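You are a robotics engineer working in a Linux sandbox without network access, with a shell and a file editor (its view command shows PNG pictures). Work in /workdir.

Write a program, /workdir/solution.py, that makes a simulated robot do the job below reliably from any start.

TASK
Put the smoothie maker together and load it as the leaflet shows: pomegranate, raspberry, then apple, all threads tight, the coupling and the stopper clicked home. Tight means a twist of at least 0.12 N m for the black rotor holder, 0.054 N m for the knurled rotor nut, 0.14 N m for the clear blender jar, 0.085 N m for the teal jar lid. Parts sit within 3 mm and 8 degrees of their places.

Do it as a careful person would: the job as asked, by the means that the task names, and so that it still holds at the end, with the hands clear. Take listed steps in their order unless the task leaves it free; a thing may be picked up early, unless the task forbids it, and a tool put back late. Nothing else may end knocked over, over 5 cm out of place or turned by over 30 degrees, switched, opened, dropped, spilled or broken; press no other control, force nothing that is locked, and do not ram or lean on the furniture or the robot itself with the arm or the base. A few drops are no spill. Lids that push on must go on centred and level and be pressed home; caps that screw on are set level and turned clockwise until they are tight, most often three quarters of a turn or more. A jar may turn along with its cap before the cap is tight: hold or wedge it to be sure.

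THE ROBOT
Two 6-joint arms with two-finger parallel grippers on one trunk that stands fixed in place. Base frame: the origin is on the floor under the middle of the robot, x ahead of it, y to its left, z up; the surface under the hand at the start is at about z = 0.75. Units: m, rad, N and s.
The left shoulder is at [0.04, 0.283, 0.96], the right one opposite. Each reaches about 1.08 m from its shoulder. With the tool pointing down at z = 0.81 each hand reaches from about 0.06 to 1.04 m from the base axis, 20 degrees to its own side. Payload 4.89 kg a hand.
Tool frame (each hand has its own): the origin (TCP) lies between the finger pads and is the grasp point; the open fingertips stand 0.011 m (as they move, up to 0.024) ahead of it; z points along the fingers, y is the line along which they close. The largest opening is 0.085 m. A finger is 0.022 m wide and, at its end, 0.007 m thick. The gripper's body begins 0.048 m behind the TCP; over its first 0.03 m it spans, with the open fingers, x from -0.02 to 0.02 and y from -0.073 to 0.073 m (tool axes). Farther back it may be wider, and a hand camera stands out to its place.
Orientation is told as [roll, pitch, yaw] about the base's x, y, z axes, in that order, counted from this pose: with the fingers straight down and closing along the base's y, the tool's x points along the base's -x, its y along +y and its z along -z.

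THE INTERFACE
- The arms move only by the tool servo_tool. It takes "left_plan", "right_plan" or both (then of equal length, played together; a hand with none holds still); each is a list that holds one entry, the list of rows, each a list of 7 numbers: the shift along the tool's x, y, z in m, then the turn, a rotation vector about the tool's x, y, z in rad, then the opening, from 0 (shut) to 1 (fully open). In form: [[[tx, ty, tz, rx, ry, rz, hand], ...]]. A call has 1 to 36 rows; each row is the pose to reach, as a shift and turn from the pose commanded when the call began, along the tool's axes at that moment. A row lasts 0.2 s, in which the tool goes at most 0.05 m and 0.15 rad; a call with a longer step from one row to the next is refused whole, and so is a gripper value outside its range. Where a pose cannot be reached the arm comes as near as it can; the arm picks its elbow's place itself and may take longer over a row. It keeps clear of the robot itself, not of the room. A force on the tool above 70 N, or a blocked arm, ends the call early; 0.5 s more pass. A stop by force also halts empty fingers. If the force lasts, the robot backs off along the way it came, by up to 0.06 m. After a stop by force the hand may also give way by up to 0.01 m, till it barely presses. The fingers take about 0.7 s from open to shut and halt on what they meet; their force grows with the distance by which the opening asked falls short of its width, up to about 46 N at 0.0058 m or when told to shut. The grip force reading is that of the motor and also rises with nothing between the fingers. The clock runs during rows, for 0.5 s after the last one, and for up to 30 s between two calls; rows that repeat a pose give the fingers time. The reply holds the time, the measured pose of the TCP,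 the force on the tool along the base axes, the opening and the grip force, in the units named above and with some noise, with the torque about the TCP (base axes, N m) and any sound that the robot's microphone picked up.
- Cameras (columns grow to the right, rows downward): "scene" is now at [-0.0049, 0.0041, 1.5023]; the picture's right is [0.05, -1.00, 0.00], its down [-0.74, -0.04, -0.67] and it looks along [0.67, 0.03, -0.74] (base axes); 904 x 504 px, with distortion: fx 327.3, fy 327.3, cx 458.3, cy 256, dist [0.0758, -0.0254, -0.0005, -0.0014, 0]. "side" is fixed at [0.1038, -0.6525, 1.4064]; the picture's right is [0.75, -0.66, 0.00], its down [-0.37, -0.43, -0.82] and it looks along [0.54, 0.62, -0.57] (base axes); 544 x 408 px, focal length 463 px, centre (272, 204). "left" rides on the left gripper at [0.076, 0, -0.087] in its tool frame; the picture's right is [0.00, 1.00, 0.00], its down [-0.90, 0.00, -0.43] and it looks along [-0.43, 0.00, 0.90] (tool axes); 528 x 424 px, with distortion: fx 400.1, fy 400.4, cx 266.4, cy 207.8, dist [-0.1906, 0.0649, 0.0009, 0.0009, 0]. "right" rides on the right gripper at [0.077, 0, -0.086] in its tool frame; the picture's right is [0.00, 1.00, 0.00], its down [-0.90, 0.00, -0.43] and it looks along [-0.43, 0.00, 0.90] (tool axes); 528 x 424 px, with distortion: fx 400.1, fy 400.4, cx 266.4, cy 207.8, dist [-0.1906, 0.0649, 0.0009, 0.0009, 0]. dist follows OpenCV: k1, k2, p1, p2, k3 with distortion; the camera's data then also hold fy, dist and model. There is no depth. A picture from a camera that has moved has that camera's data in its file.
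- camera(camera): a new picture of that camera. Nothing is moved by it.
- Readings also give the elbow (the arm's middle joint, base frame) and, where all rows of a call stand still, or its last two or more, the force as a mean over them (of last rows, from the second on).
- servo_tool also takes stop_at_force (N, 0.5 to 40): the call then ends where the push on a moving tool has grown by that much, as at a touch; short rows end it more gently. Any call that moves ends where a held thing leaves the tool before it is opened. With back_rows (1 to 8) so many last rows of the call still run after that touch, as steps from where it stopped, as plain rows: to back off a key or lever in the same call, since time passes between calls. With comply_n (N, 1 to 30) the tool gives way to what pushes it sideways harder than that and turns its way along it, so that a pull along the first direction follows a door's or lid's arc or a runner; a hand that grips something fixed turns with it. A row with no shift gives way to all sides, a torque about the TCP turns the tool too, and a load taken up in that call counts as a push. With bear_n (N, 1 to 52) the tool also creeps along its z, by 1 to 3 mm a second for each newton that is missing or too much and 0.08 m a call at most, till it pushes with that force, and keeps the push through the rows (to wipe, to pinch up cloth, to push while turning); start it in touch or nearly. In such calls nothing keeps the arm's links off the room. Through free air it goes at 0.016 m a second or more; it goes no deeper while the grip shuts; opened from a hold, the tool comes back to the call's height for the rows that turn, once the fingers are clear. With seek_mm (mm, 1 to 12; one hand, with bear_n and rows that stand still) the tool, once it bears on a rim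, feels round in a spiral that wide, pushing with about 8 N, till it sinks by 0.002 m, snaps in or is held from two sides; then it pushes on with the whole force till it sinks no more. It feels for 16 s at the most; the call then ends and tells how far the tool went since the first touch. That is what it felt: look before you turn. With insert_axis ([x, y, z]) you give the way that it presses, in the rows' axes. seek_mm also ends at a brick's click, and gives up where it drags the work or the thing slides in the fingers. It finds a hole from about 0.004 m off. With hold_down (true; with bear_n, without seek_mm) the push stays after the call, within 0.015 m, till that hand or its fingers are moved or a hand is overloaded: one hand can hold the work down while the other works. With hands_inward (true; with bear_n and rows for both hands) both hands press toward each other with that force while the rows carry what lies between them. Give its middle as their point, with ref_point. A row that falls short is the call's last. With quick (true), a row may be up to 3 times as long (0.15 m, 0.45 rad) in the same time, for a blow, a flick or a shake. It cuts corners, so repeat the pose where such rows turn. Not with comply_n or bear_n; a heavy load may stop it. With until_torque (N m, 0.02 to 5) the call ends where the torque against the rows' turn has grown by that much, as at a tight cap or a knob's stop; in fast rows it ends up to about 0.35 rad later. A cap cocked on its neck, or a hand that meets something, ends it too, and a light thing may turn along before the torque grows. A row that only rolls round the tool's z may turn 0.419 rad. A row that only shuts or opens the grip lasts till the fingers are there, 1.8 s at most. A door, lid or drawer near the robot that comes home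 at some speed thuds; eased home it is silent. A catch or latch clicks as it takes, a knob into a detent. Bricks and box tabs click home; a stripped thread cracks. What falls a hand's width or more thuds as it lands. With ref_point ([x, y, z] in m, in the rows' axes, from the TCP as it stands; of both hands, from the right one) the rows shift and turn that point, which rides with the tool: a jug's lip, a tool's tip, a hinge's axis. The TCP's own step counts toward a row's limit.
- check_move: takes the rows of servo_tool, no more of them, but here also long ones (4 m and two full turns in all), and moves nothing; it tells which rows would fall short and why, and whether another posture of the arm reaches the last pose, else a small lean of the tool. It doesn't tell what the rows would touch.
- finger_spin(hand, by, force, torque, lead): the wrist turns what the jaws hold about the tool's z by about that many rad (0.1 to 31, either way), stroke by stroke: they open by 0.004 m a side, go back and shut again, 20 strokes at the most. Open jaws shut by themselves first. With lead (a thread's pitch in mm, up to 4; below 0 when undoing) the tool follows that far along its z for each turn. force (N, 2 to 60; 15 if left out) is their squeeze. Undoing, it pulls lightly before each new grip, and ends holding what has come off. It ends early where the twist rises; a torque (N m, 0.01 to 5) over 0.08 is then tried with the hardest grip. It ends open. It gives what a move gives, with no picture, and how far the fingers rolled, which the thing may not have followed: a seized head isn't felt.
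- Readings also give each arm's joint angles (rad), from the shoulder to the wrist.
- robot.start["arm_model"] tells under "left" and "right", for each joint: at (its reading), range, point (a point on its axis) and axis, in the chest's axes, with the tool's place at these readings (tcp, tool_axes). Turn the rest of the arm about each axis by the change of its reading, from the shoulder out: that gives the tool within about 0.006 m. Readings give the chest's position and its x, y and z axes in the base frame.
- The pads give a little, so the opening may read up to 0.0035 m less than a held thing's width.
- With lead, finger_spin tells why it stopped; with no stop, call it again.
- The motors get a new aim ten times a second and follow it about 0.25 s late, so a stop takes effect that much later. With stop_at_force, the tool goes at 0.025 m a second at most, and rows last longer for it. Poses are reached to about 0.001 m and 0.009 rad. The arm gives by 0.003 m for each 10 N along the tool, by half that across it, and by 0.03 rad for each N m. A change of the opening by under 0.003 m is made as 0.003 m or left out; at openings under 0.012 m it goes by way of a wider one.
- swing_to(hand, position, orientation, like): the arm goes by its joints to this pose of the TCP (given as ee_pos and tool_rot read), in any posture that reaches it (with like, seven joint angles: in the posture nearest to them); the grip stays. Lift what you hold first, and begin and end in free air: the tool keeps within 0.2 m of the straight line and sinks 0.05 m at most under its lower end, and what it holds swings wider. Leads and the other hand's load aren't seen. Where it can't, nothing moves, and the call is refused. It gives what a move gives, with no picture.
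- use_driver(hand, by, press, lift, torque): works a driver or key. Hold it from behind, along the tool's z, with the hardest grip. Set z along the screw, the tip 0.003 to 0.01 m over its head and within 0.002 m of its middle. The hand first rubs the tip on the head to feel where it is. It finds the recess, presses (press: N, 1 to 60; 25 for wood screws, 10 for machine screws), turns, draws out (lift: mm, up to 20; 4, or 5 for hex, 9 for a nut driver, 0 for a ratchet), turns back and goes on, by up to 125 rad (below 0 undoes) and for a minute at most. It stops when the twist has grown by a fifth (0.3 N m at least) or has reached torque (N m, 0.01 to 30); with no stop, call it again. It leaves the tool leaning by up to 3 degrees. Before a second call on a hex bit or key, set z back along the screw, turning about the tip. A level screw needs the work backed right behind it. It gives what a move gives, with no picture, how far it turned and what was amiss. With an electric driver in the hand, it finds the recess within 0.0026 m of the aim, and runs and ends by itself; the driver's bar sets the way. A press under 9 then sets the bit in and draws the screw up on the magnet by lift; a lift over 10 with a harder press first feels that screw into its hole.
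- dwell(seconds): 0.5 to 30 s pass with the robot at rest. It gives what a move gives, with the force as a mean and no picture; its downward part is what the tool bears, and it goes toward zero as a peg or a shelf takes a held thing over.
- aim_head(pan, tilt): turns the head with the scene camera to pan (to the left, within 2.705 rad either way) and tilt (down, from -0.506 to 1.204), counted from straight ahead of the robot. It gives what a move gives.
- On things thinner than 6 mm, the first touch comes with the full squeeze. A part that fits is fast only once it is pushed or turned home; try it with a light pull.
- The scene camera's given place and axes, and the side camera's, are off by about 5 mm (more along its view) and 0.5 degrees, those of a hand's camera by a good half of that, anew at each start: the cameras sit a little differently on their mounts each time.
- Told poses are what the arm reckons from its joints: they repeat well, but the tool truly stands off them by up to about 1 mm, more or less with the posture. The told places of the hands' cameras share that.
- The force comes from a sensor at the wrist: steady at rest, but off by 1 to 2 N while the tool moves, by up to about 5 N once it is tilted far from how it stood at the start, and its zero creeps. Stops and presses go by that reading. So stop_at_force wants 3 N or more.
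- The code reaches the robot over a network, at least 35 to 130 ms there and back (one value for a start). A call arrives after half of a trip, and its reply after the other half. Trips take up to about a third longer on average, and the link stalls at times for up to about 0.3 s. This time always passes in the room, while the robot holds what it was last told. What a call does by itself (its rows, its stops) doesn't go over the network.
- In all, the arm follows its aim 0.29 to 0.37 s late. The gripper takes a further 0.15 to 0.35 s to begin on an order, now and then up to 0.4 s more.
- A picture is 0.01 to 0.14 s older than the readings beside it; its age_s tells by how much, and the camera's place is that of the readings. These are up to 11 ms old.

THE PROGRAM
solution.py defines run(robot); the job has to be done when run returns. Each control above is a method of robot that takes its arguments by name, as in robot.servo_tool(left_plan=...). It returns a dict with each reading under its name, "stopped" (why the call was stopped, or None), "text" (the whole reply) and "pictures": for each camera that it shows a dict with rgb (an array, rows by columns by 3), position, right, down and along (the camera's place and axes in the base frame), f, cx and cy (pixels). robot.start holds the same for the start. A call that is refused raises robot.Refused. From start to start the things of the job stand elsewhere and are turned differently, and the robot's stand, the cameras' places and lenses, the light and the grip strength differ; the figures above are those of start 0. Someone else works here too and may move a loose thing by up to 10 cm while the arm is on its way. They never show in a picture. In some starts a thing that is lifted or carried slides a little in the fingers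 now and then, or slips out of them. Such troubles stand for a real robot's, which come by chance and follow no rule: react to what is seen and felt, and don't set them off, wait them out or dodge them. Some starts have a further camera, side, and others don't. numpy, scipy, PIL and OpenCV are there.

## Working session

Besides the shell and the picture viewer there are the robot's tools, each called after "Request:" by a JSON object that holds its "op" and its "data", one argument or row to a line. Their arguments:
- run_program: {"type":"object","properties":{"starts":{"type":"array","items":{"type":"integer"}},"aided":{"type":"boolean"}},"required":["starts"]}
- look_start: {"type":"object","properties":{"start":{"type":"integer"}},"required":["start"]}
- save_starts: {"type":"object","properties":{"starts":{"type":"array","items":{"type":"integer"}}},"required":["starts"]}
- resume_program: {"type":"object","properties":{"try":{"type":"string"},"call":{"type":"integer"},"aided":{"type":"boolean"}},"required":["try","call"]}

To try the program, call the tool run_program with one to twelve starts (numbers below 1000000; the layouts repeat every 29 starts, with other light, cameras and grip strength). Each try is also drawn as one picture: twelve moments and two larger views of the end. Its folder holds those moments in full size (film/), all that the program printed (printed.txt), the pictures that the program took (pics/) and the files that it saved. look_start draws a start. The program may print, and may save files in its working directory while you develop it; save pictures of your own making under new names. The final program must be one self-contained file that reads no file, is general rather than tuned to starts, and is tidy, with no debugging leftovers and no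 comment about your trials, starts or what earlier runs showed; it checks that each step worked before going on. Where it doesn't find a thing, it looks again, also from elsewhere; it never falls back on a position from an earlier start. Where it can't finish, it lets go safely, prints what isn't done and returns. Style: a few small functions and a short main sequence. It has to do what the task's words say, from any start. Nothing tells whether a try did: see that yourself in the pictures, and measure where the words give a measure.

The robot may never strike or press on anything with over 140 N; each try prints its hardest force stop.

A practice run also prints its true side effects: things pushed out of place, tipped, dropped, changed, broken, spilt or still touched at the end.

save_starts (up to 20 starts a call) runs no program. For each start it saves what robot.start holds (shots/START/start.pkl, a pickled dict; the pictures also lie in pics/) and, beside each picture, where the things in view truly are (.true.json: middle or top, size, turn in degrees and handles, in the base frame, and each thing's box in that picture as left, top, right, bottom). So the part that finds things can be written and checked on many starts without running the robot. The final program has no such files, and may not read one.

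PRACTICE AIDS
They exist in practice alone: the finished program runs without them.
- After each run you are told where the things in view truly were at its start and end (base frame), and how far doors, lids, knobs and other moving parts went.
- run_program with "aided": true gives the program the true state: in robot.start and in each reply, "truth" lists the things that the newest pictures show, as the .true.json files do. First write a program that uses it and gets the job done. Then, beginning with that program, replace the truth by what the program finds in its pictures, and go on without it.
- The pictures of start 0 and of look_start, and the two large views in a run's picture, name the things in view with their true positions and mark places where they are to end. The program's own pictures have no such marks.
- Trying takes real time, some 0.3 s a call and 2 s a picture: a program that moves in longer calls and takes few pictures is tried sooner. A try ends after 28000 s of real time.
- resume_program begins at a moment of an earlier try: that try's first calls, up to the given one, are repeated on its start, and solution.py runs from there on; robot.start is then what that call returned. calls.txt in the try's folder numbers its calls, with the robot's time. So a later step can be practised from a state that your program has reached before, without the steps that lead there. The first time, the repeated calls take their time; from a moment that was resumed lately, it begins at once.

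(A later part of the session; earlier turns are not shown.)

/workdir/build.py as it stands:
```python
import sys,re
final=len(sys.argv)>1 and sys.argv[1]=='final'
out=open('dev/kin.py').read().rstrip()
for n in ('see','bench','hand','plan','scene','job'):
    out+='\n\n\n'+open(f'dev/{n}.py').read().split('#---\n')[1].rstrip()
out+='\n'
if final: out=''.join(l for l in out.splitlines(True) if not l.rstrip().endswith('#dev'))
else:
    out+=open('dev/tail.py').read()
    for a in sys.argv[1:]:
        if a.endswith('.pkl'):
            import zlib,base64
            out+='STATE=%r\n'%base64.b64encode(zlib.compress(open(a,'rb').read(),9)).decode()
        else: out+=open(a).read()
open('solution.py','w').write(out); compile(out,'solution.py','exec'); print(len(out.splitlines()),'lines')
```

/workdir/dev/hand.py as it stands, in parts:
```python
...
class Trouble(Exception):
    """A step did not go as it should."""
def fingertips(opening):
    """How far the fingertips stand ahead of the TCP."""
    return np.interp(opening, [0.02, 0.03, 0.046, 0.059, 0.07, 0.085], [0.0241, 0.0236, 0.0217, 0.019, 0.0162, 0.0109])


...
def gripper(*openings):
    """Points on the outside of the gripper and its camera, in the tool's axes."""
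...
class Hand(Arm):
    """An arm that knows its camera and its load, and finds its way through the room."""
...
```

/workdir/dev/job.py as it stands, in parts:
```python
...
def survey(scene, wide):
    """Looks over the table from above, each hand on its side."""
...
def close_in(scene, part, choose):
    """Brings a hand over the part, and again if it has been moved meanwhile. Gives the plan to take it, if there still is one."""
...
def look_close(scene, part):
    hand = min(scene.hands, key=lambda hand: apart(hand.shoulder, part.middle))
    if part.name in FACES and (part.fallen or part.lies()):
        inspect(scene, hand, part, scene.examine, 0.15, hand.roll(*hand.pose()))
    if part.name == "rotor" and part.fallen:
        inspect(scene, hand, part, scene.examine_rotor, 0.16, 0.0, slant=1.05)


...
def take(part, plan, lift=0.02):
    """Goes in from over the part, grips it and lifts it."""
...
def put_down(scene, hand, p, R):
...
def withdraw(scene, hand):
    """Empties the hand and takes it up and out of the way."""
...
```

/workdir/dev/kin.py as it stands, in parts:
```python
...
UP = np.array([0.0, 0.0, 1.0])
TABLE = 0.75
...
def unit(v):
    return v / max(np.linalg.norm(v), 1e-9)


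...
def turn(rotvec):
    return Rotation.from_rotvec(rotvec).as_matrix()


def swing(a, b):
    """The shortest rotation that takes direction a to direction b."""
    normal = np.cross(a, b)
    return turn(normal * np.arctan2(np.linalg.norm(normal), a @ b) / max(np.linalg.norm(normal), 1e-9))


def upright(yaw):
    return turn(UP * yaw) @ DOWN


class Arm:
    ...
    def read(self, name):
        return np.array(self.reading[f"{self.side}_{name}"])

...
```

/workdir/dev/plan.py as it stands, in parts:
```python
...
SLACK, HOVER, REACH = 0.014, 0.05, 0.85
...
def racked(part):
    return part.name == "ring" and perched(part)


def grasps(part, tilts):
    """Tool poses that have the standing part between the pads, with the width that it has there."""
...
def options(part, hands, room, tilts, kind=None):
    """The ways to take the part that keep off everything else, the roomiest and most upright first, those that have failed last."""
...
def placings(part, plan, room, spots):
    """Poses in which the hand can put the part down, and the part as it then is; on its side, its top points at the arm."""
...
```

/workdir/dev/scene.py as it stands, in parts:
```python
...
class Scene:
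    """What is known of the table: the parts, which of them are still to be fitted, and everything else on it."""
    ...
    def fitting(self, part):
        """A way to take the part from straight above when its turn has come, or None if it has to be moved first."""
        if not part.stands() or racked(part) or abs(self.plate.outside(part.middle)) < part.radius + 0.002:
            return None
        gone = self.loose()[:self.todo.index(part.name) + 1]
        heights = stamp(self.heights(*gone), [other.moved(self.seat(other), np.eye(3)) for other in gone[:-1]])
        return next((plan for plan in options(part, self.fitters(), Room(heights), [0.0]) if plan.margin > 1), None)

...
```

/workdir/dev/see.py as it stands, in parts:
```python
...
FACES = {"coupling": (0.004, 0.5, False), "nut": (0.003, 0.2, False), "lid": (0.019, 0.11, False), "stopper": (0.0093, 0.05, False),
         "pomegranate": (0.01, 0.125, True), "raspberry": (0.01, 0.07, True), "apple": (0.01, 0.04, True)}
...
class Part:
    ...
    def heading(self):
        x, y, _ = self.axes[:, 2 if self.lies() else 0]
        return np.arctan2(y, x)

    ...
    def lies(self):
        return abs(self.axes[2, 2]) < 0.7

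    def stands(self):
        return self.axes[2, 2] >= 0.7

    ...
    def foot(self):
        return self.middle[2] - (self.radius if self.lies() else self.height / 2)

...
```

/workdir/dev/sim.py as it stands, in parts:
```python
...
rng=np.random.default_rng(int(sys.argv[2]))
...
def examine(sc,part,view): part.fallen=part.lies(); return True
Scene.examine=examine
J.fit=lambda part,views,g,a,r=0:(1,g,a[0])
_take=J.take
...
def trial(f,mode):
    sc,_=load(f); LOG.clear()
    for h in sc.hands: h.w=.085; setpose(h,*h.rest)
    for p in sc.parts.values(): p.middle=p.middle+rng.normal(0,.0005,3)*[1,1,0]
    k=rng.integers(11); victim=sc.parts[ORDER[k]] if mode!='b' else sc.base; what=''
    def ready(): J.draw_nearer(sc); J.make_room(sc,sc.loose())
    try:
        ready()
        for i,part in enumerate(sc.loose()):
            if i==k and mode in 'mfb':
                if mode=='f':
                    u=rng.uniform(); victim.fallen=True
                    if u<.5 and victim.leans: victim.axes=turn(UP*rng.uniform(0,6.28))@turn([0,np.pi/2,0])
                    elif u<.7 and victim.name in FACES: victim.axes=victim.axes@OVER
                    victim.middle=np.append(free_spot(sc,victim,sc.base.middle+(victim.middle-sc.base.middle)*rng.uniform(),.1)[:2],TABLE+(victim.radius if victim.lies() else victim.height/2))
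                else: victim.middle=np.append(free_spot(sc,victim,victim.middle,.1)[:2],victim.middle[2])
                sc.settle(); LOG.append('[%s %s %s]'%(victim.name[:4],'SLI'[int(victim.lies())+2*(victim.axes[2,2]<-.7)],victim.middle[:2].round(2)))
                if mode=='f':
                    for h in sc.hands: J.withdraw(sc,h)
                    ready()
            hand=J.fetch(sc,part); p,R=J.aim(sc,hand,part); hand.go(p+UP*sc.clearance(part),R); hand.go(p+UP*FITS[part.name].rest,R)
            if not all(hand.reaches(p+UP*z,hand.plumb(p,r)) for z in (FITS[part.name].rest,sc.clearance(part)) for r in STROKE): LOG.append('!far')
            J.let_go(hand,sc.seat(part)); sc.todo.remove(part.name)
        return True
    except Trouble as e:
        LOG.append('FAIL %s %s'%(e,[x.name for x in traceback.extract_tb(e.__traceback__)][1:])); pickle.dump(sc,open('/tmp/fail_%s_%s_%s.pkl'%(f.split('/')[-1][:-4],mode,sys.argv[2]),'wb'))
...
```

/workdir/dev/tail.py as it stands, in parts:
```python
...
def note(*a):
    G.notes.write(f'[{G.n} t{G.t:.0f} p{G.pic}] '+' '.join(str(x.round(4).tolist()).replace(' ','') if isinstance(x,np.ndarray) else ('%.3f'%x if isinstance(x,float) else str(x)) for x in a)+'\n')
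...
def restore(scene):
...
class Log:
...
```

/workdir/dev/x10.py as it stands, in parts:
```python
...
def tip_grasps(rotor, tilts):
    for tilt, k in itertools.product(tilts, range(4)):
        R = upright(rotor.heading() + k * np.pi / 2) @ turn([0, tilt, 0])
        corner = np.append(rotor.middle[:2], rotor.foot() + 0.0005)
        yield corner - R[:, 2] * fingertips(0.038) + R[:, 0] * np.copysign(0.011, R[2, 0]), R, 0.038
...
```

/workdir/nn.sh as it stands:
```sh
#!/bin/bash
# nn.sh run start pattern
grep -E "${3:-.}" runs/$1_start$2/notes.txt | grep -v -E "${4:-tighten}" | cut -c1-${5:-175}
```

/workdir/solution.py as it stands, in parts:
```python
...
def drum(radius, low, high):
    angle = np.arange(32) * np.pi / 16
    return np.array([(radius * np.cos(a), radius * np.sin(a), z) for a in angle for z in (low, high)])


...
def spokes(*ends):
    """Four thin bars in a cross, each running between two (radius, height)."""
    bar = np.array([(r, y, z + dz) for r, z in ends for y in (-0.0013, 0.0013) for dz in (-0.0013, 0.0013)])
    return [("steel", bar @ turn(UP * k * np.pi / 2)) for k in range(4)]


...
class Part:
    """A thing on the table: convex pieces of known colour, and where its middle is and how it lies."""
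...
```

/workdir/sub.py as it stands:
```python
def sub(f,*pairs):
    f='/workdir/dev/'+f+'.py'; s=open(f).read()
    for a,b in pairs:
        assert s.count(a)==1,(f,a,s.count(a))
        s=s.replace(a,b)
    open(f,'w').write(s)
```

```bash
cd /workdir; ./nn.sh 077 308 "SEE|FLIP|gripped|TROUBLE|NO PLAN|ROTOR|>>"
```

```text
[590 t782 p17] ROTOR [0.516, 0.604] slant 47 true 180 e[3.3,-0.6,-1.0]
[601 t804 p19] gripped rotor 0.0389 [0.2,0.3,0.8]
[604 t806 p21] SEE lifted 179 [163.9,277.7,33.0] seen True h 45.1 0.0389
[610 t820 p22] SEE down 86 [18.9,4.7,19.0] seen True h 18.7 0.0389
[612 t822 p23] SEE open 0 [-5.1,-1.3,5.0] seen True h 17.0 0.0521
[614 t823 p24] SEE after 0 [-5.1,-1.3,5.0] seen True h 51.7 0.0521
[621 t845 p25] ROTOR [0.52, 0.473] slant 40 true 0 e[-0.4,-0.3,0.0]
[621 t845 p25] FLIP extra 0.050 tool tilt 48 now 0 True
[632 t865 p27] gripped rotor 0.0389 [-0.0,-0.2,0.5]
[635 t867 p29] SEE lifted 0 [-5.3,-10.3,25.0] seen True h 42.1 0.0389
[640 t878 p30] SEE down 106 [19.7,-1.3,50.0] seen True h 51.6 0.0389
[642 t880 p31] SEE open 106 [19.7,-1.3,50.0] seen False h 51.6 0.0524
[644 t881 p32] SEE after 106 [19.7,-1.3,50.0] seen False h 75.2 0.0524
[649 t889 p33] ROTOR [0.01, 0.011] slant 53 true 106 e[18.0,20.9,-45.0]
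[653 t894 p34] ROTOR [0.018, 0.106] slant 30 true 106 e[-41.8,-33.7,-45.0]
[657 t900 p35] ROTOR [0.009, 0.01] slant 53 true 106 e[17.8,21.2,-45.0]
[661 t906 p36] ROTOR [0.011, 0.011] slant 50 true 106 e[16.8,-1.3,-45.0]
[661 t906 p36] TROUBLE the rotor is not where it was
```

```bash
cd /workdir; cat > /tmp/e.py <<'E'
from sub import sub
sub('plan',('''def presses(part, tilts):''','''def tip_grasps(rotor, tilts):
    """The same for the rotor upside down, which can only be turned over if corners of the fingertips have it by two of its arms."""
    yield from grasps(rotor, tilts[:7])
    for tilt, k in itertools.product(tilts[-2:], range(4)):
        R = upright(rotor.heading() + k * np.pi / 2) @ turn([0, tilt, 0])
        corner = np.append(rotor.middle[:2], rotor.foot() + 0.0005)
        yield corner - R[:, 2] * fingertips(0.038) + R[:, 0] * np.copysign(0.011, R[2, 0]), R, 0.038


def presses(part, tilts):'''),
('''    kind = kind or (rack_grasps if racked(part) else lying_grasps if part.lies() else grasps)
''','''    capsized = part.name == "rotor" and not part.stands()
    kind = kind or (rack_grasps if racked(part) else tip_grasps if capsized else lying_grasps if part.lies() else grasps))
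'''.replace("grasps))","grasps)")))
sub('job',('''    return {"ring": 0.002, "rotor": 0.011}.get(part.name, width - 0.007) < hand.read("gripper_width") < width + 0.0035
''','''    least, most = {"ring": (0.002, 0.0095), "rotor": (0.011, 0.04)}.get(part.name, (width - 0.007, width + 0.0035))
    return least < hand.read("gripper_width") < most
'''),
('''        part.middle, part.axes, part.fallen = np.append(middle[:2], TABLE + part.height / 2), np.eye(3), True
''','''        part.middle = np.append(middle[:2] - part.axes[:2, 2] * 0.024, TABLE + part.height / 2)
        part.axes, part.fallen = np.eye(3), True
'''))
E
PYTHONPATH=. python3 /tmp/e.py
cat > dev/x11.py <<'E'

def over_grasps(rotor, tilts):
    for tilt, k in itertools.product(tilts, range(4)):
        R = upright(rotor.heading() + k * np.pi / 2) @ turn([0, tilt, 0])
        corner = np.append(rotor.middle[:2], rotor.foot() + 0.002)
        yield corner - R[:, 2] * fingertips(0.038) + R[:, 0] * np.copysign(0.011, R[2, 0]), R, 0.038
real_setting = setting
def over_setting(part, plan):
    axis = part.axes[:, 2]
    Q = swing(axis, unit(plan.R[:, 2] * [1, 1, 0] / np.hypot(*plan.R[:2, 2]) * -1 - UP * 0.3))
    return Q, max(0.0195, 0.001 - ((gripper(plan.width, plan.width + SLACK) @ plan.R.T + plan.p - part.middle) @ Q[2]).min())
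def invert(scene, part, n):
    global setting
    setting = over_setting
    def choose(part):
        room, spots = scene.room(part), scene.spots(part)[n * 25:n * 25 + 90:3]
        for plan in options(part, scene.hands, room, [0.92, -0.92], over_grasps):
            if setting(part, plan)[1] < 0.026:
                for p, R, after in placings(part, plan, room, spots[:12]): return plan._replace(put=(p, R))
    plan = close_in(scene, part, choose); setting = real_setting
    if plan is None: raise Trouble("no plan to invert")
    take(part, plan); put_down(scene, plan.hand, *plan.put)
    part.middle = np.append((plan.put[0] - plan.put[1][:, 2] * 0.005)[:2], TABLE + 0.005)
    look_close(scene, part); note("INVERTED", tilt(part), part.stands())
def run(robot):
    robot = Log(robot); scene = Scene([Hand(robot, side) for side in ("left", "right")])
    restore(scene); part = scene.parts["rotor"]; part.fallen = True
    for hand in scene.hands: withdraw(scene, hand)
    survey(scene, False); look_close(scene, part)
    for n in range(4):
        try:
            for k in range(3):
                if not scene.fitting(part):
                    plan = close_in(scene, part, scene.errand)
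                    take(part, plan); put_down(scene, plan.hand, *plan.put)
                    if part.stands(): look_close(scene, part)
                    note("FLIP", plan.hand.side, plan.width, "now", tilt(part), part.stands(), part.middle)
            invert(scene, part, n)
        except Trouble as e:
            note("TROUBLE", e); return
E
python3 build.py runs/071_start308/scene543.pkl dev/x11.py
```

```text
1525 lines
```

Request:
{"op": "resume_program", "data": {
  "try": "070_start308",
  "call": 364,
  "aided": true
}}

```text
start 308: the program ran to its end; ended at 846 s after 75 calls; force stops 0; side effects: none; picture: runs/078_start308/film.png
truly, at the start (base frame, m): white motor base middle [0.765, 0.018, 0.788], turned 0.0 degrees; pink sealing ring middle [0.615, 0.159, 0.768], turned -90.0 degrees; steel rotor middle [0.706, 0.158, 0.771], turned -90.0 degrees; frozen pomegranate puck middle [0.771, -0.094, 0.763], turned -144.0 degrees; frozen raspberry puck middle [0.6, 0.003, 0.763], turned -80.0 degrees; frozen apple puck middle [0.675, -0.108, 0.763], turned 154.0 degrees; orange drive coupling middle [0.584, -0.117, 0.757], turned -135.0 degrees; black rotor holder middle [0.497, 0.11, 0.777], turned -13.0 degrees; knurled rotor nut middle [0.658, -0.035, 0.756], turned 46.0 degrees; clear blender jar middle [0.898, 0.134, 0.779], turned -92.0 degrees; teal jar lid middle [0.464, 0.009, 0.76], turned -89.0 degrees; white stopper middle [0.513, -0.065, 0.759], turned 47.0 degrees; small drying board middle [0.658, 0.159, 0.76], turned -90.0 degrees; long white plate middle [0.7, -0.23, 0.753], turned -90.0 degrees; red bottle cap middle [0.58, -0.395, 0.758], turned -90.0 degrees; pink bottle cap middle [0.645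, -0.395, 0.758], turned -90.0 degrees
truly, at the end (base frame, m): white motor base middle [0.765, 0.018, 0.788], turned 0.0 degrees; pink sealing ring middle [0.765, 0.018, 0.843], turned -21.0 degrees; steel rotor middle [0.547, -0.132, 0.755], turned -87.0 degrees; frozen pomegranate puck middle [0.771, -0.094, 0.763], turned -144.0 degrees; frozen raspberry puck middle [0.6, 0.003, 0.763], turned -80.0 degrees; frozen apple puck middle [0.675, -0.108, 0.763], turned 154.0 degrees; black rotor holder middle [0.765, 0.018, 0.844], turned -118.0 degrees; knurled rotor nut middle [0.658, -0.035, 0.756], turned 46.0 degrees; clear blender jar middle [0.52, -0.319, 0.811], turned 96.0 degrees; teal jar lid middle [0.464, 0.009, 0.76], turned -89.0 degrees; white stopper middle [0.513, -0.065, 0.759], turned 47.0 degrees; long white plate middle [0.7, -0.23, 0.753], turned -90.0 degrees; pink bottle cap middle [0.645, -0.395, 0.758], turned -90.0 degrees; pomegranate shot bottle middle [0.72, -0.395, 0.79], turned -90.0 degrees; small drying board middle [0.656, 0.162, 0.76], turned -89.0 degrees; yellow bottle cap middle [0.645, -0.465, 0.758], turned -90.0 degrees
```

```bash
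cd /workdir; ./nn.sh 078 308 "INVERTED|FLIP|gripped|TROUBLE|put|ROTOR|>>"
```

```text
[590 t784 p17] ROTOR [0.522, 0.599] slant 47 true 180 e[3.1,-0.6,-1.0]
[601 t805 p19] gripped rotor 0.0389 [-0.4,-0.3,0.5]
[609 t821 p21] put rotor [0.0,-0.2,-1.5]
[618 t846 p22] ROTOR [0.49, 0.426] slant 44 true 0 e[0.7,-0.6,0.0]
[618 t846 p22] FLIP left 0.038 now 0 True [0.5477,-0.1326,0.755]
[618 t846 p22] TROUBLE no plan to invert
```

```bash
cd /workdir; python3 - <<'E'
s=open('dev/x11.py').read()
s=s.replace("[0.92, -0.92], over_grasps):","[0.92, -0.92, 0.84, -0.84, 0.78, -0.78], over_grasps):").replace("< 0.026:","< 0.034:").replace("spots[:12]","spots[:30]").replace("UP * 0.3))","UP * 0.26))")
s=s.replace("    plan = close_in(scene, part, choose); setting = real_setting\n","    plan = close_in(scene, part, choose); setting = real_setting\n    note('INV PLAN', plan and plan.put[0], plan and plan.R[2, 2])\n")
open('dev/x11.py','w').write(s)
E
python3 build.py runs/071_start308/scene543.pkl dev/x11.py; cd dev; (python3 sim.py n 1 > /tmp/simn.txt 2>&1 &) 
```

```text
1526 lines
```

Request:
{"op": "resume_program", "data": {
  "try": "070_start308",
  "call": 364,
  "aided": true
}}

```text
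start 308: the program ran to its end; ended at 847 s after 75 calls; force stops 0; side effects: none; picture: runs/079_start308/film.png
truly, at the start (base frame, m): white motor base middle [0.765, 0.018, 0.788], turned 0.0 degrees; pink sealing ring middle [0.615, 0.159, 0.768], turned -90.0 degrees; steel rotor middle [0.706, 0.158, 0.771], turned -90.0 degrees; frozen pomegranate puck middle [0.771, -0.094, 0.763], turned -144.0 degrees; frozen raspberry puck middle [0.6, 0.003, 0.763], turned -80.0 degrees; frozen apple puck middle [0.675, -0.108, 0.763], turned 154.0 degrees; orange drive coupling middle [0.584, -0.117, 0.757], turned -135.0 degrees; black rotor holder middle [0.497, 0.11, 0.777], turned -13.0 degrees; knurled rotor nut middle [0.658, -0.035, 0.756], turned 46.0 degrees; clear blender jar middle [0.898, 0.134, 0.779], turned -92.0 degrees; teal jar lid middle [0.464, 0.009, 0.76], turned -89.0 degrees; white stopper middle [0.513, -0.065, 0.759], turned 47.0 degrees; small drying board middle [0.658, 0.159, 0.76], turned -90.0 degrees; long white plate middle [0.7, -0.23, 0.753], turned -90.0 degrees; red bottle cap middle [0.58, -0.395, 0.758], turned -90.0 degrees; pink bottle cap middle [0.645, -0.395, 0.758], turned -90.0 degrees
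truly, at the end (base frame, m): white motor base middle [0.765, 0.018, 0.788], turned 0.0 degrees; pink sealing ring middle [0.765, 0.018, 0.843], turned -21.0 degrees; steel rotor middle [0.554, -0.126, 0.755], turned -68.0 degrees; frozen pomegranate puck middle [0.771, -0.094, 0.763], turned -144.0 degrees; frozen raspberry puck middle [0.6, 0.003, 0.763], turned -80.0 degrees; frozen apple puck middle [0.675, -0.108, 0.763], turned 154.0 degrees; black rotor holder middle [0.765, 0.018, 0.844], turned -118.0 degrees; knurled rotor nut middle [0.658, -0.035, 0.756], turned 46.0 degrees; clear blender jar middle [0.52, -0.319, 0.811], turned 96.0 degrees; teal jar lid middle [0.464, 0.009, 0.76], turned -89.0 degrees; white stopper middle [0.513, -0.065, 0.759], turned 47.0 degrees; long white plate middle [0.7, -0.23, 0.753], turned -90.0 degrees; pomegranate shot bottle middle [0.72, -0.395, 0.79], turned -90.0 degrees; small drying board middle [0.657, 0.159, 0.76], turned -90.0 degrees; yellow bottle cap middle [0.645, -0.465, 0.758], turned -90.0 degrees; raspberry shot bottle middle [0.79, -0.395, 0.79], turned -90.0 degrees
```

```bash
cd /workdir; ./nn.sh 079 308 "INV|FLIP|gripped|TROUBLE|put|ROTOR|>>"; cat /tmp/simn.txt
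```

```text
[590 t784 p17] ROTOR [0.523, 0.604] slant 47 true 180 e[3.1,-0.6,-1.0]
[601 t807 p19] gripped rotor 0.0389 [0.3,0.4,0.9]
[609 t822 p21] put rotor [0.3,-0.1,-2.8]
[618 t847 p22] ROTOR [0.481, 0.416] slant 46 true 0 e[0.4,-0.3,0.0]
[618 t847 p22] FLIP left 0.038 now 0 True [0.5544,-0.1263,0.755]
[618 t847 p22] INV PLAN None None
[618 t847 p22] TROUBLE no plan to invert
0 8s ring:l30/4 roto:l0/4 jar:l37/4 ...........
1 12s base:r0/4 coup:l10/4 ring:l30/4 roto:l0/4 appl:r0/4 jar:r36/4 ...........
10 12s ring:l30/4 pome:r0/4 jar:l10/4 jar:l36/4 ...........
11 12s coup:l10/4 ring:l30/4 roto:l0/4 pome:r0/4 jar:r40/3 ...........
12 11s ring:l30/4 roto:l0/4 appl:r10/3 jar:l29/4 jar:l36/4 ...........
14 15s ring:l30/4 roto:l0/4 nut:l45/4 rasp:r0/4 appl:r0/3 lid:l0/4 jar:r10/4 ...........
16 14s ring:l30/4 pome:r0/4 rasp:l0/4 appl:r0/4 lid:l10/4 jar:l36/4 ...........
19 13s hold:l0/4 ring:l30/4 roto:l0/4 nut:r10/3 appl:r0/4 jar:l40/4 ...........
2 11s base:r0/4 ring:l30/4 roto:l0/4 rasp:r0/4 appl:l0/4 jar:l36/4 ...........
20 10s ring:l30/4 pome:r0/4 jar:r36/4 ...........
```

```bash
cd /workdir; python3 - <<'E'
s=open('dev/x11.py').read()
s=s.replace(" * -1 - UP * 0.26))"," - UP * 0.3))").replace("< 0.034:","< 0.027:")
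open('dev/x11.py','w').write(s)
E
python3 build.py runs/071_start308/scene543.pkl dev/x11.py
```

```text
1526 lines
```

Request:
{"op": "resume_program", "data": {
  "try": "070_start308",
  "call": 364,
  "aided": true
}}

```text
start 308: the program ran to its end; ended at 847 s after 75 calls; force stops 0; side effects: none; picture: runs/080_start308/film.png
truly, at the start (base frame, m): white motor base middle [0.765, 0.018, 0.788], turned 0.0 degrees; pink sealing ring middle [0.615, 0.159, 0.768], turned -90.0 degrees; steel rotor middle [0.706, 0.158, 0.771], turned -90.0 degrees; frozen pomegranate puck middle [0.771, -0.094, 0.763], turned -144.0 degrees; frozen raspberry puck middle [0.6, 0.003, 0.763], turned -80.0 degrees; frozen apple puck middle [0.675, -0.108, 0.763], turned 154.0 degrees; orange drive coupling middle [0.584, -0.117, 0.757], turned -135.0 degrees; black rotor holder middle [0.497, 0.11, 0.777], turned -13.0 degrees; knurled rotor nut middle [0.658, -0.035, 0.756], turned 46.0 degrees; clear blender jar middle [0.898, 0.134, 0.779], turned -92.0 degrees; teal jar lid middle [0.464, 0.009, 0.76], turned -89.0 degrees; white stopper middle [0.513, -0.065, 0.759], turned 47.0 degrees; small drying board middle [0.658, 0.159, 0.76], turned -90.0 degrees; long white plate middle [0.7, -0.23, 0.753], turned -90.0 degrees; red bottle cap middle [0.58, -0.395, 0.758], turned -90.0 degrees; pink bottle cap middle [0.645, -0.395, 0.758], turned -90.0 degrees
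truly, at the end (base frame, m): white motor base middle [0.765, 0.018, 0.788], turned 0.0 degrees; pink sealing ring middle [0.765, 0.018, 0.843], turned -21.0 degrees; steel rotor middle [0.549, -0.131, 0.755], turned -81.0 degrees; frozen pomegranate puck middle [0.771, -0.094, 0.763], turned -144.0 degrees; frozen raspberry puck middle [0.6, 0.003, 0.763], turned -80.0 degrees; frozen apple puck middle [0.675, -0.108, 0.763], turned 154.0 degrees; black rotor holder middle [0.765, 0.018, 0.844], turned -118.0 degrees; knurled rotor nut middle [0.658, -0.035, 0.756], turned 46.0 degrees; clear blender jar middle [0.52, -0.319, 0.811], turned 96.0 degrees; teal jar lid middle [0.464, 0.009, 0.76], turned -89.0 degrees; white stopper middle [0.513, -0.065, 0.759], turned 47.0 degrees; long white plate middle [0.7, -0.23, 0.753], turned -90.0 degrees; pomegranate shot bottle middle [0.72, -0.395, 0.79], turned -90.0 degrees; small drying board middle [0.657, 0.16, 0.76], turned -90.0 degrees; yellow bottle cap middle [0.645, -0.465, 0.758], turned -90.0 degrees; raspberry shot bottle middle [0.79, -0.395, 0.79], turned -90.0 degrees
```

```bash
cd /workdir; ./nn.sh 080 308 "INV|FLIP|gripped|TROUBLE|put|ROTOR|>>"; tail -n +11 /tmp/simn.txt
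```

```text
[590 t785 p17] ROTOR [0.519, 0.594] slant 47 true 180 e[3.1,-0.4,-1.0]
[601 t807 p19] gripped rotor 0.0389 [-0.2,-0.2,0.9]
[609 t822 p21] put rotor [0.1,-0.4,-2.3]
[618 t847 p22] ROTOR [0.493, 0.427] slant 45 true 0 e[0.8,-0.2,0.0]
[618 t847 p22] FLIP left 0.038 now 0 True [0.5498,-0.1312,0.755]
[618 t847 p22] INV PLAN None None
[618 t847 p22] TROUBLE no plan to invert
21 12s hold:l36/4 ring:l30/4 pome:r0/4 stop:r10/4 jar:l36/4 ...........
23 16s base:r0/4 coup:l0/4 hold:l0/4 ring:l30/4 roto:l0/4 rasp:r19/4 stop:l0/4 jar:l30/4 jar:r36/4 ...........
24 15s base:r0/4 coup:l10/3 hold:l10/4 ring:l30/4 roto:l0/4 nut:r10/3 rasp:l0/4 jar:l36/4 ...........
26 9s ring:l30/4 roto:l10/4 jar:l40/4 ...........
28 12s base:r0/4 ring:l30/4 roto:l0/4 appl:r0/4 lid:l0/4 jar:r36/4 ...........
3 9s ring:l30/4 appl:r0/4 jar:r36/3 ...........
4 9s base:l0/4 ring:l30/4 pome:r0/4 rasp:r0/4 jar:r46/2 ...........
5 12s base:r0/4 ring:l30/4 roto:l0/4 nut:r10/4 pome:r0/4 rasp:r0/4 jar:l36/4 ...........
6 14s coup:l10/4 ring:l30/4 rasp:r0/4 appl:r0/4 stop:r10/4 jar:l36/4 ...........
7 12s hold:l10/4 ring:l30/4 roto:l28/4 rasp:r19/4 jar:l36/4 ...........
8 15s coup:l10/4 ring:l30/4 roto:l19/4 pome:r0/4 rasp:r0/4 jar:l40/4 coup:r19/4 ...........
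9 16s ring:l30/4 pome:r0/4 rasp:r0/4 appl:l0/4 jar:l21/3 jar:l37/4 ...........
```

```bash
cd /workdir/dev; python3 - <<'E'
s=open('sim.py').read()
s=s.replace("Scene.examine=examine\n","Scene.examine=Scene.examine_rotor=examine\n")
s=s.replace("k=rng.integers(11); victim","k=rng.integers(11) if mode!='r' else 3; victim")
s=s.replace("mode in 'mfb'","mode in 'mfbr'").replace("if mode=='f':","if mode in 'fr':")
s=s.replace("elif u<.7 and victim.name in FACES:","elif u<.7 and victim.name in FACES or mode=='r':")
open('sim.py','w').write(s)
E
(python3 sim.py r 1 > /tmp/simr.txt 2>&1 &); timeout 560 python3 sim.py f 7 > /tmp/simf.txt 2>&1; sed 's/.*\[rot/[rot/' /tmp/simr.txt; sed -E 's/^([0-9]+ [0-9]+s).*\[(.... [SLI])/\1 [\2/' /tmp/simf.txt
```

```text
[roto I [0.48 0.05]] roto:l45/4 ........
[roto I [ 0.73 -0.01]] roto:r19/2 roto:r45/4 ........
[roto I [0.8  0.07]] roto:l45/4 ........
[roto I [0.49 0.03]] roto:l45/4 ........
[roto I [ 0.63 -0.09]] roto:r45/4 ........
[roto I [ 0.68 -0.19]] roto:l45/2 ........
[roto I [0.71 0.15]] roto:r45/3 ........
[roto I [0.7  0.04]] roto:l45/4 ........
[roto I [ 0.73 -0.14]] roto:r10/3 roto:r45/4 ........
[roto I [0.77 0.03]] roto:l45/4 ........
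[roto I [0.88 0.26]] roto:l45/4 ........
[roto I [0.85 0.11]] roto:l45/4 ........
[roto I [0.52 0.15]] roto:l45/4 ........
[roto I [ 0.7 -0.2]] roto:r45/2 ........
[roto I [ 0.7  -0.01]] roto:r19/2 roto:r45/4 ........
[roto I [0.71 0.09]] roto:l45/2 ........
[roto I [0.93 0.06]] stop:l0/3 FAIL the rotor is not felt ['ready', 'make_room', 'draw_out']
[roto I [ 0.71 -0.05]] roto:r10/4 roto:l45/4 ........
[roto I [0.86 0. ]] FAIL there is no way to take the rotor ['ready', 'make_room', 'draw_out']
[roto I [ 0.72 -0.19]] roto:r45/4 ........
[roto I [ 0.62 -0.27]] roto:r45/4 ........
0 10s [pome L [ 0.58 -0.28]] pome:r37/3 .....
1 12s base:r0/4 coup:l10/4 ring:l30/4 roto:l0/4 appl:r0/4 jar:r36/4 .........[lid S [0.71 0.06]] ..
10 14s ring:l30/4 pome:r0/4 jar:l10/4 jar:r36/4 .....[jar L [ 0.4  -0.04]] jar:l36/4 ......
11 11s coup:l10/4 ring:l30/4 roto:l0/4 pome:r0/4 jar:r40/3 .........[lid S [ 0.58 -0.09]] ..
12 13s ring:l30/4 roto:l0/4 appl:r10/3 jar:l29/4 jar:r36/4 ....[nut S [ 0.71 -0.03]] .......
14 18s [rasp L [ 0.67 -0.23]] rasp:r0/3 rasp:r48/4 ....
16 14s ring:l30/4 pome:r0/4 rasp:l0/4 appl:r0/4 lid:l10/4 jar:l36/4 .....[jar S [0.54 0.22]] ......
19 15s [stop I [ 0.64 -0.22]] stop:r36/4 stop:r36/4 .
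2 14s base:r0/4 ring:l30/4 roto:l0/4 rasp:r0/4 appl:l0/4 jar:l36/4 ....[nut L [ 0.85 -0.12]] nut:r36/3 .......
20 14s ring:l30/4 pome:r0/4 jar:r36/4 .........[lid I [ 0.68 -0.09]] lid:r36/4 lid:r36/4 ..
21 12s [roto S [0.83 0.11]] ........
23 15s [coup L [0.92 0.05]] coup:l11/4 coup:r36/4 ...........
24 16s [ring S [0.58 0.02]] .........
26 9s ring:l30/4 roto:l10/4 jar:l40/4 .....[jar S [ 0.61 -0.23]] ......
28 14s [stop L [ 0.74 -0.08]] FAIL the stopper is not felt ['ready', 'make_room', 'draw_out']
3 16s [coup L [0.79 0.09]] nut:l0/4 stop:l0/4 coup:l45/3 ...........
4 11s [pome S [0.71 0.02]] .....
5 15s base:r0/4 ring:l30/4 roto:l0/4 nut:r10/4 pome:r0/4 rasp:r0/4 jar:l36/4 .........[lid L [0.77 0.04]] lid:l36/4 ..
6 15s coup:l10/4 ring:l30/4 rasp:r0/4 appl:r0/4 stop:r10/4 jar:l36/4 .....[jar S [0.67 0.01]] ......
7 17s [coup I [0.77 0.01]] coup:r36/3 coup:r45/2 ...........
8 14s coup:l10/4 ring:l30/4 roto:l19/4 pome:r0/4 rasp:r0/4 jar:l40/4 ....[nut S [ 0.84 -0.05]] .......
9 17s [ring S [ 0.6  -0.05]] .........
```

```bash
cd /workdir/dev; cat t25.py; ls ../runs | tail -50 | tr '\n' ' '
```

```text
# from-scratch survey on all runs: errors, scores and the best false score of each part
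import sys,time; sys.path.insert(0,'/workdir/dev')
from t24 import *
sel=[int(a) for a in sys.argv[2:]] or [s for k,s in enumerate(sorted(s for s in RUNS if not 29<=s<=40)) if k%2==int(sys.argv[1])]
for s in sel:
    t=time.time(); T=data.truth(s); E,V=first(RUNS[s]); hs=[Hand(Fake,k) for k in E]
    for h in hs: h.eye=E[h.side]
    sc=Scene(hs); out=''
    try: sc.acquaint(V); sc.learn(V)
    except Trouble as e: print(s,'TROUBLE',e,flush=True); continue
    for k,n in enumerate(PLAINEST):
        p=sc.parts[n]; e=apart(p.middle,np.array(T[n]['centre']))*1000 if n in T else -1
        f=search(p,V,p.lies(),[sc.parts[m] for m in PLAINEST[:k+1]]+[sc.plate]*p.lone)[0]
        out+=' %s %02.0f/%02.0f%s'%(n[:3],p.score*100,f*100,'!%.0f'%e if e>4 else '')
    print(s,out,flush=True)
065_start103 065_start104 065_start105 065_start106 065_start107 065_start108 065_start109 065_start110 065_start111 066_start203 066_start204 066_start205 066_start206 066_start207 066_start208 066_start209 066_start210 066_start211 066_start212 066_start213 066_start214 067_start102 067_start103 067_start107 067_start111 068_start10 068_start3 069_start111 070_start300 070_start301 070_start302 070_start303 070_start304 070_start305 070_start306 070_start307 070_start308 070_start309 070_start310 070_start311 071_start308 072_start308 073_start308 074_start308 075_start308 076_start308 077_start308 078_start308 079_start308 080_start308 
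```

```bash
cd /workdir/dev; (timeout 570 python3 t25.py 0 > /tmp/t25a.txt 2>&1 &); timeout 570 python3 t25.py 1 > /tmp/t25b.txt 2>&1; sleep 5; cat /tmp/t25a.txt /tmp/t25b.txt | sed -E 's/ (bas|cou|lid|ras|pom|app|rin|hol) [0-9]+\/[0-9-]+( |$)/ /g; s/ (bas|cou|lid|ras|pom|app|rin|hol) [0-9]+\/[0-9-]+( |$)/ /g' | tr -s ' '; tail -2 /tmp/simr.txt | cut -c1-200
```

```text
1 ras 66/19 hol 54/14 sto 59/27 jar 50/17 nut 48/26 rot 38/19
3 ras 60/13 hol 49/16 sto 61/24 jar 53/19 nut 52/24 rot 37/18
5 ras 66/17 hol 48/16 sto 59/22 jar 40/22 nut 49/28 rot 37/19
7 ras 62/14 hol 56/16 sto 58/24 jar 53/18 nut 50/28 rot 33/21
9 ras 65/19 hol 54/13 sto 58/27 jar 51/22 nut 48/29 rot 42/18
11 ras 66/18 hol 53/14 sto 58/26 jar 50/18 nut 51/27 rot 38/18
13 ras 63/21 hol 50/12 sto 58/27 jar 55/25 nut 48/26 rot 40/21
15 ras 63/20 hol 50/15 sto 59/24 jar 39/25 nut 53/26 rot 41/19
2 ras 67/17 hol 56/14 sto 60/26 jar 51/24 nut 49/28 rot 42/18
4 ras 65/19 hol 52/19 sto 59/25 jar 44/18 nut 48/29 rot 40/18
6 ras 68/27 hol 59/16 sto 58/24 jar 51/17 nut 49/29 rot 40/21
8 ras 58/12 hol 56/15 sto 60/24 jar 40/16 nut 53/26 rot 40/18
10 ras 58/27 hol 60/11 sto 58/25 jar 43/24 nut 48/25 rot 38/20
12 ras 64/22 hol 54/16 sto 59/26 jar 43/16 nut 52/27 rot 39/19
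14 ras 64/26 hol 51/17 sto 55/19 jar 42/08 nut 48/27 rot 37/16
16 ras 66/20 hol 56/18 sto 59/22 jar 35/20 nut 51/25 rot 36/19
18 ras 58/22 hol 51/17 sto 57/24 jar 44/22 nut 49/29 rot 39/20
8 16s coup:l19/4 ring:l30/4 roto:l19/4 pome:r0/4 rasp:r0/4 jar:l40/4 coup:r19/4 ...[roto I [ 0.62 -0.27]] roto:r45/4 ........
9 19s ring:l30/4 pome:r0/4 rasp:r0/4 appl:l0/4 jar:l21/3 jar:l37/4 ...[roto I [ 0.8  -0.05]] roto:r19/3 roto:r45/4 ........
```

```bash
cd /workdir/dev; (timeout 560 python3 t25.py 0 20 17 19 21 22 > /tmp/t25a.txt 2>&1 &); timeout 560 python3 t25.py 1 23 24 25 26 27 28 > /tmp/t25b.txt 2>&1; sleep 5; cat /tmp/t25a.txt /tmp/t25b.txt | sed -E 's/ (bas|cou|lid|ras|pom|app|rin|hol) [0-9]+\/[0-9-]+( |$)/ /g; s/ (bas|cou|lid|ras|pom|app|rin|hol) [0-9]+\/[0-9-]+( |$)/ /g' | tr -s ' '; cd ..; python3 build.py final; awk 'length>140{print FILENAME": "FNR": "length}' solution.py; python3 -m pyflakes solution.py 2>&1 | head; grep -n -E "note\(|open\(|G\.|truth|pickle" solution.py
```

```text
20 ras 68/21 hol 45/14 sto 58/27 jar 56/17 nut 51/26 rot 37/19
17 ras 69/36 hol 49/16 sto 55/26 jar 53/27 nut 54/31 rot 42/20
19 ras 64/26 hol 59/17 sto 57/25 jar 37/17 nut 53/27 rot 41/19
23 ras 58/30 hol 54/16 sto 61/25 jar 39/17 nut 48/29 rot 41/19
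24 ras 68/27 hol 49/16 sto 59/28 jar 49/21 nut 51/25 rot 40/21
25 ras 65/16 hol 50/14 sto 58/28 jar 47/21 nut 43/29 rot 37/21
Traceback (most recent call last):
 File "/workdir/dev/t25.py", line 6, in <module>
 t=time.time(); T=data.truth(s); E,V=first(RUNS[s]); hs=[Hand(Fake,k) for k in E]
 ~~~~^^^
KeyError: 26
1387 lines
solution.py: 231: 142
python3.13: No module named pyflakes
```

```bash
cd /workdir; sed -n 231p solution.py; cat > /tmp/e.py <<'E'
from sub import sub
sub('see',('''        Part("rotor", [("steel", drum(0.0065, 0, 0.01)), *spokes((0.005, 0.003), (0.012, 0.0035)), *spokes((0.012, 0.0035), (0.0195, 0.008))],
             turns=6, floors=stand, leans=(), lone=True),
''','''        Part("rotor", [("steel", drum(0.0065, 0, 0.01)), *arms], turns=6, floors=stand, leans=(), lone=True),
'''),
('''    puck, plate, stand = drum(0.023, 0, 0.026), (0.0, 0.007), (0.016, 0.007, 0.0)
''','''    puck, plate, stand = drum(0.023, 0, 0.026), (0.0, 0.007), (0.016, 0.007, 0.0)
    arms = spokes((0.005, 0.003), (0.012, 0.0035)) + spokes((0.012, 0.0035), (0.0195, 0.008))
'''))
E
PYTHONPATH=. python3 /tmp/e.py; python3 build.py final; awk 'length>140{print FILENAME": "FNR": "length}' solution.py; cp solution.py final_081.py; mkdir -p dev_bak9; cp dev/{kin,see,bench,hand,plan,scene,job}.py dev_bak9/
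```

```text
        Part("rotor", [("steel", drum(0.0065, 0, 0.01)), *spokes((0.005, 0.003), (0.012, 0.0035)), *spokes((0.012, 0.0035), (0.0195, 0.008))],
1387 lines
```

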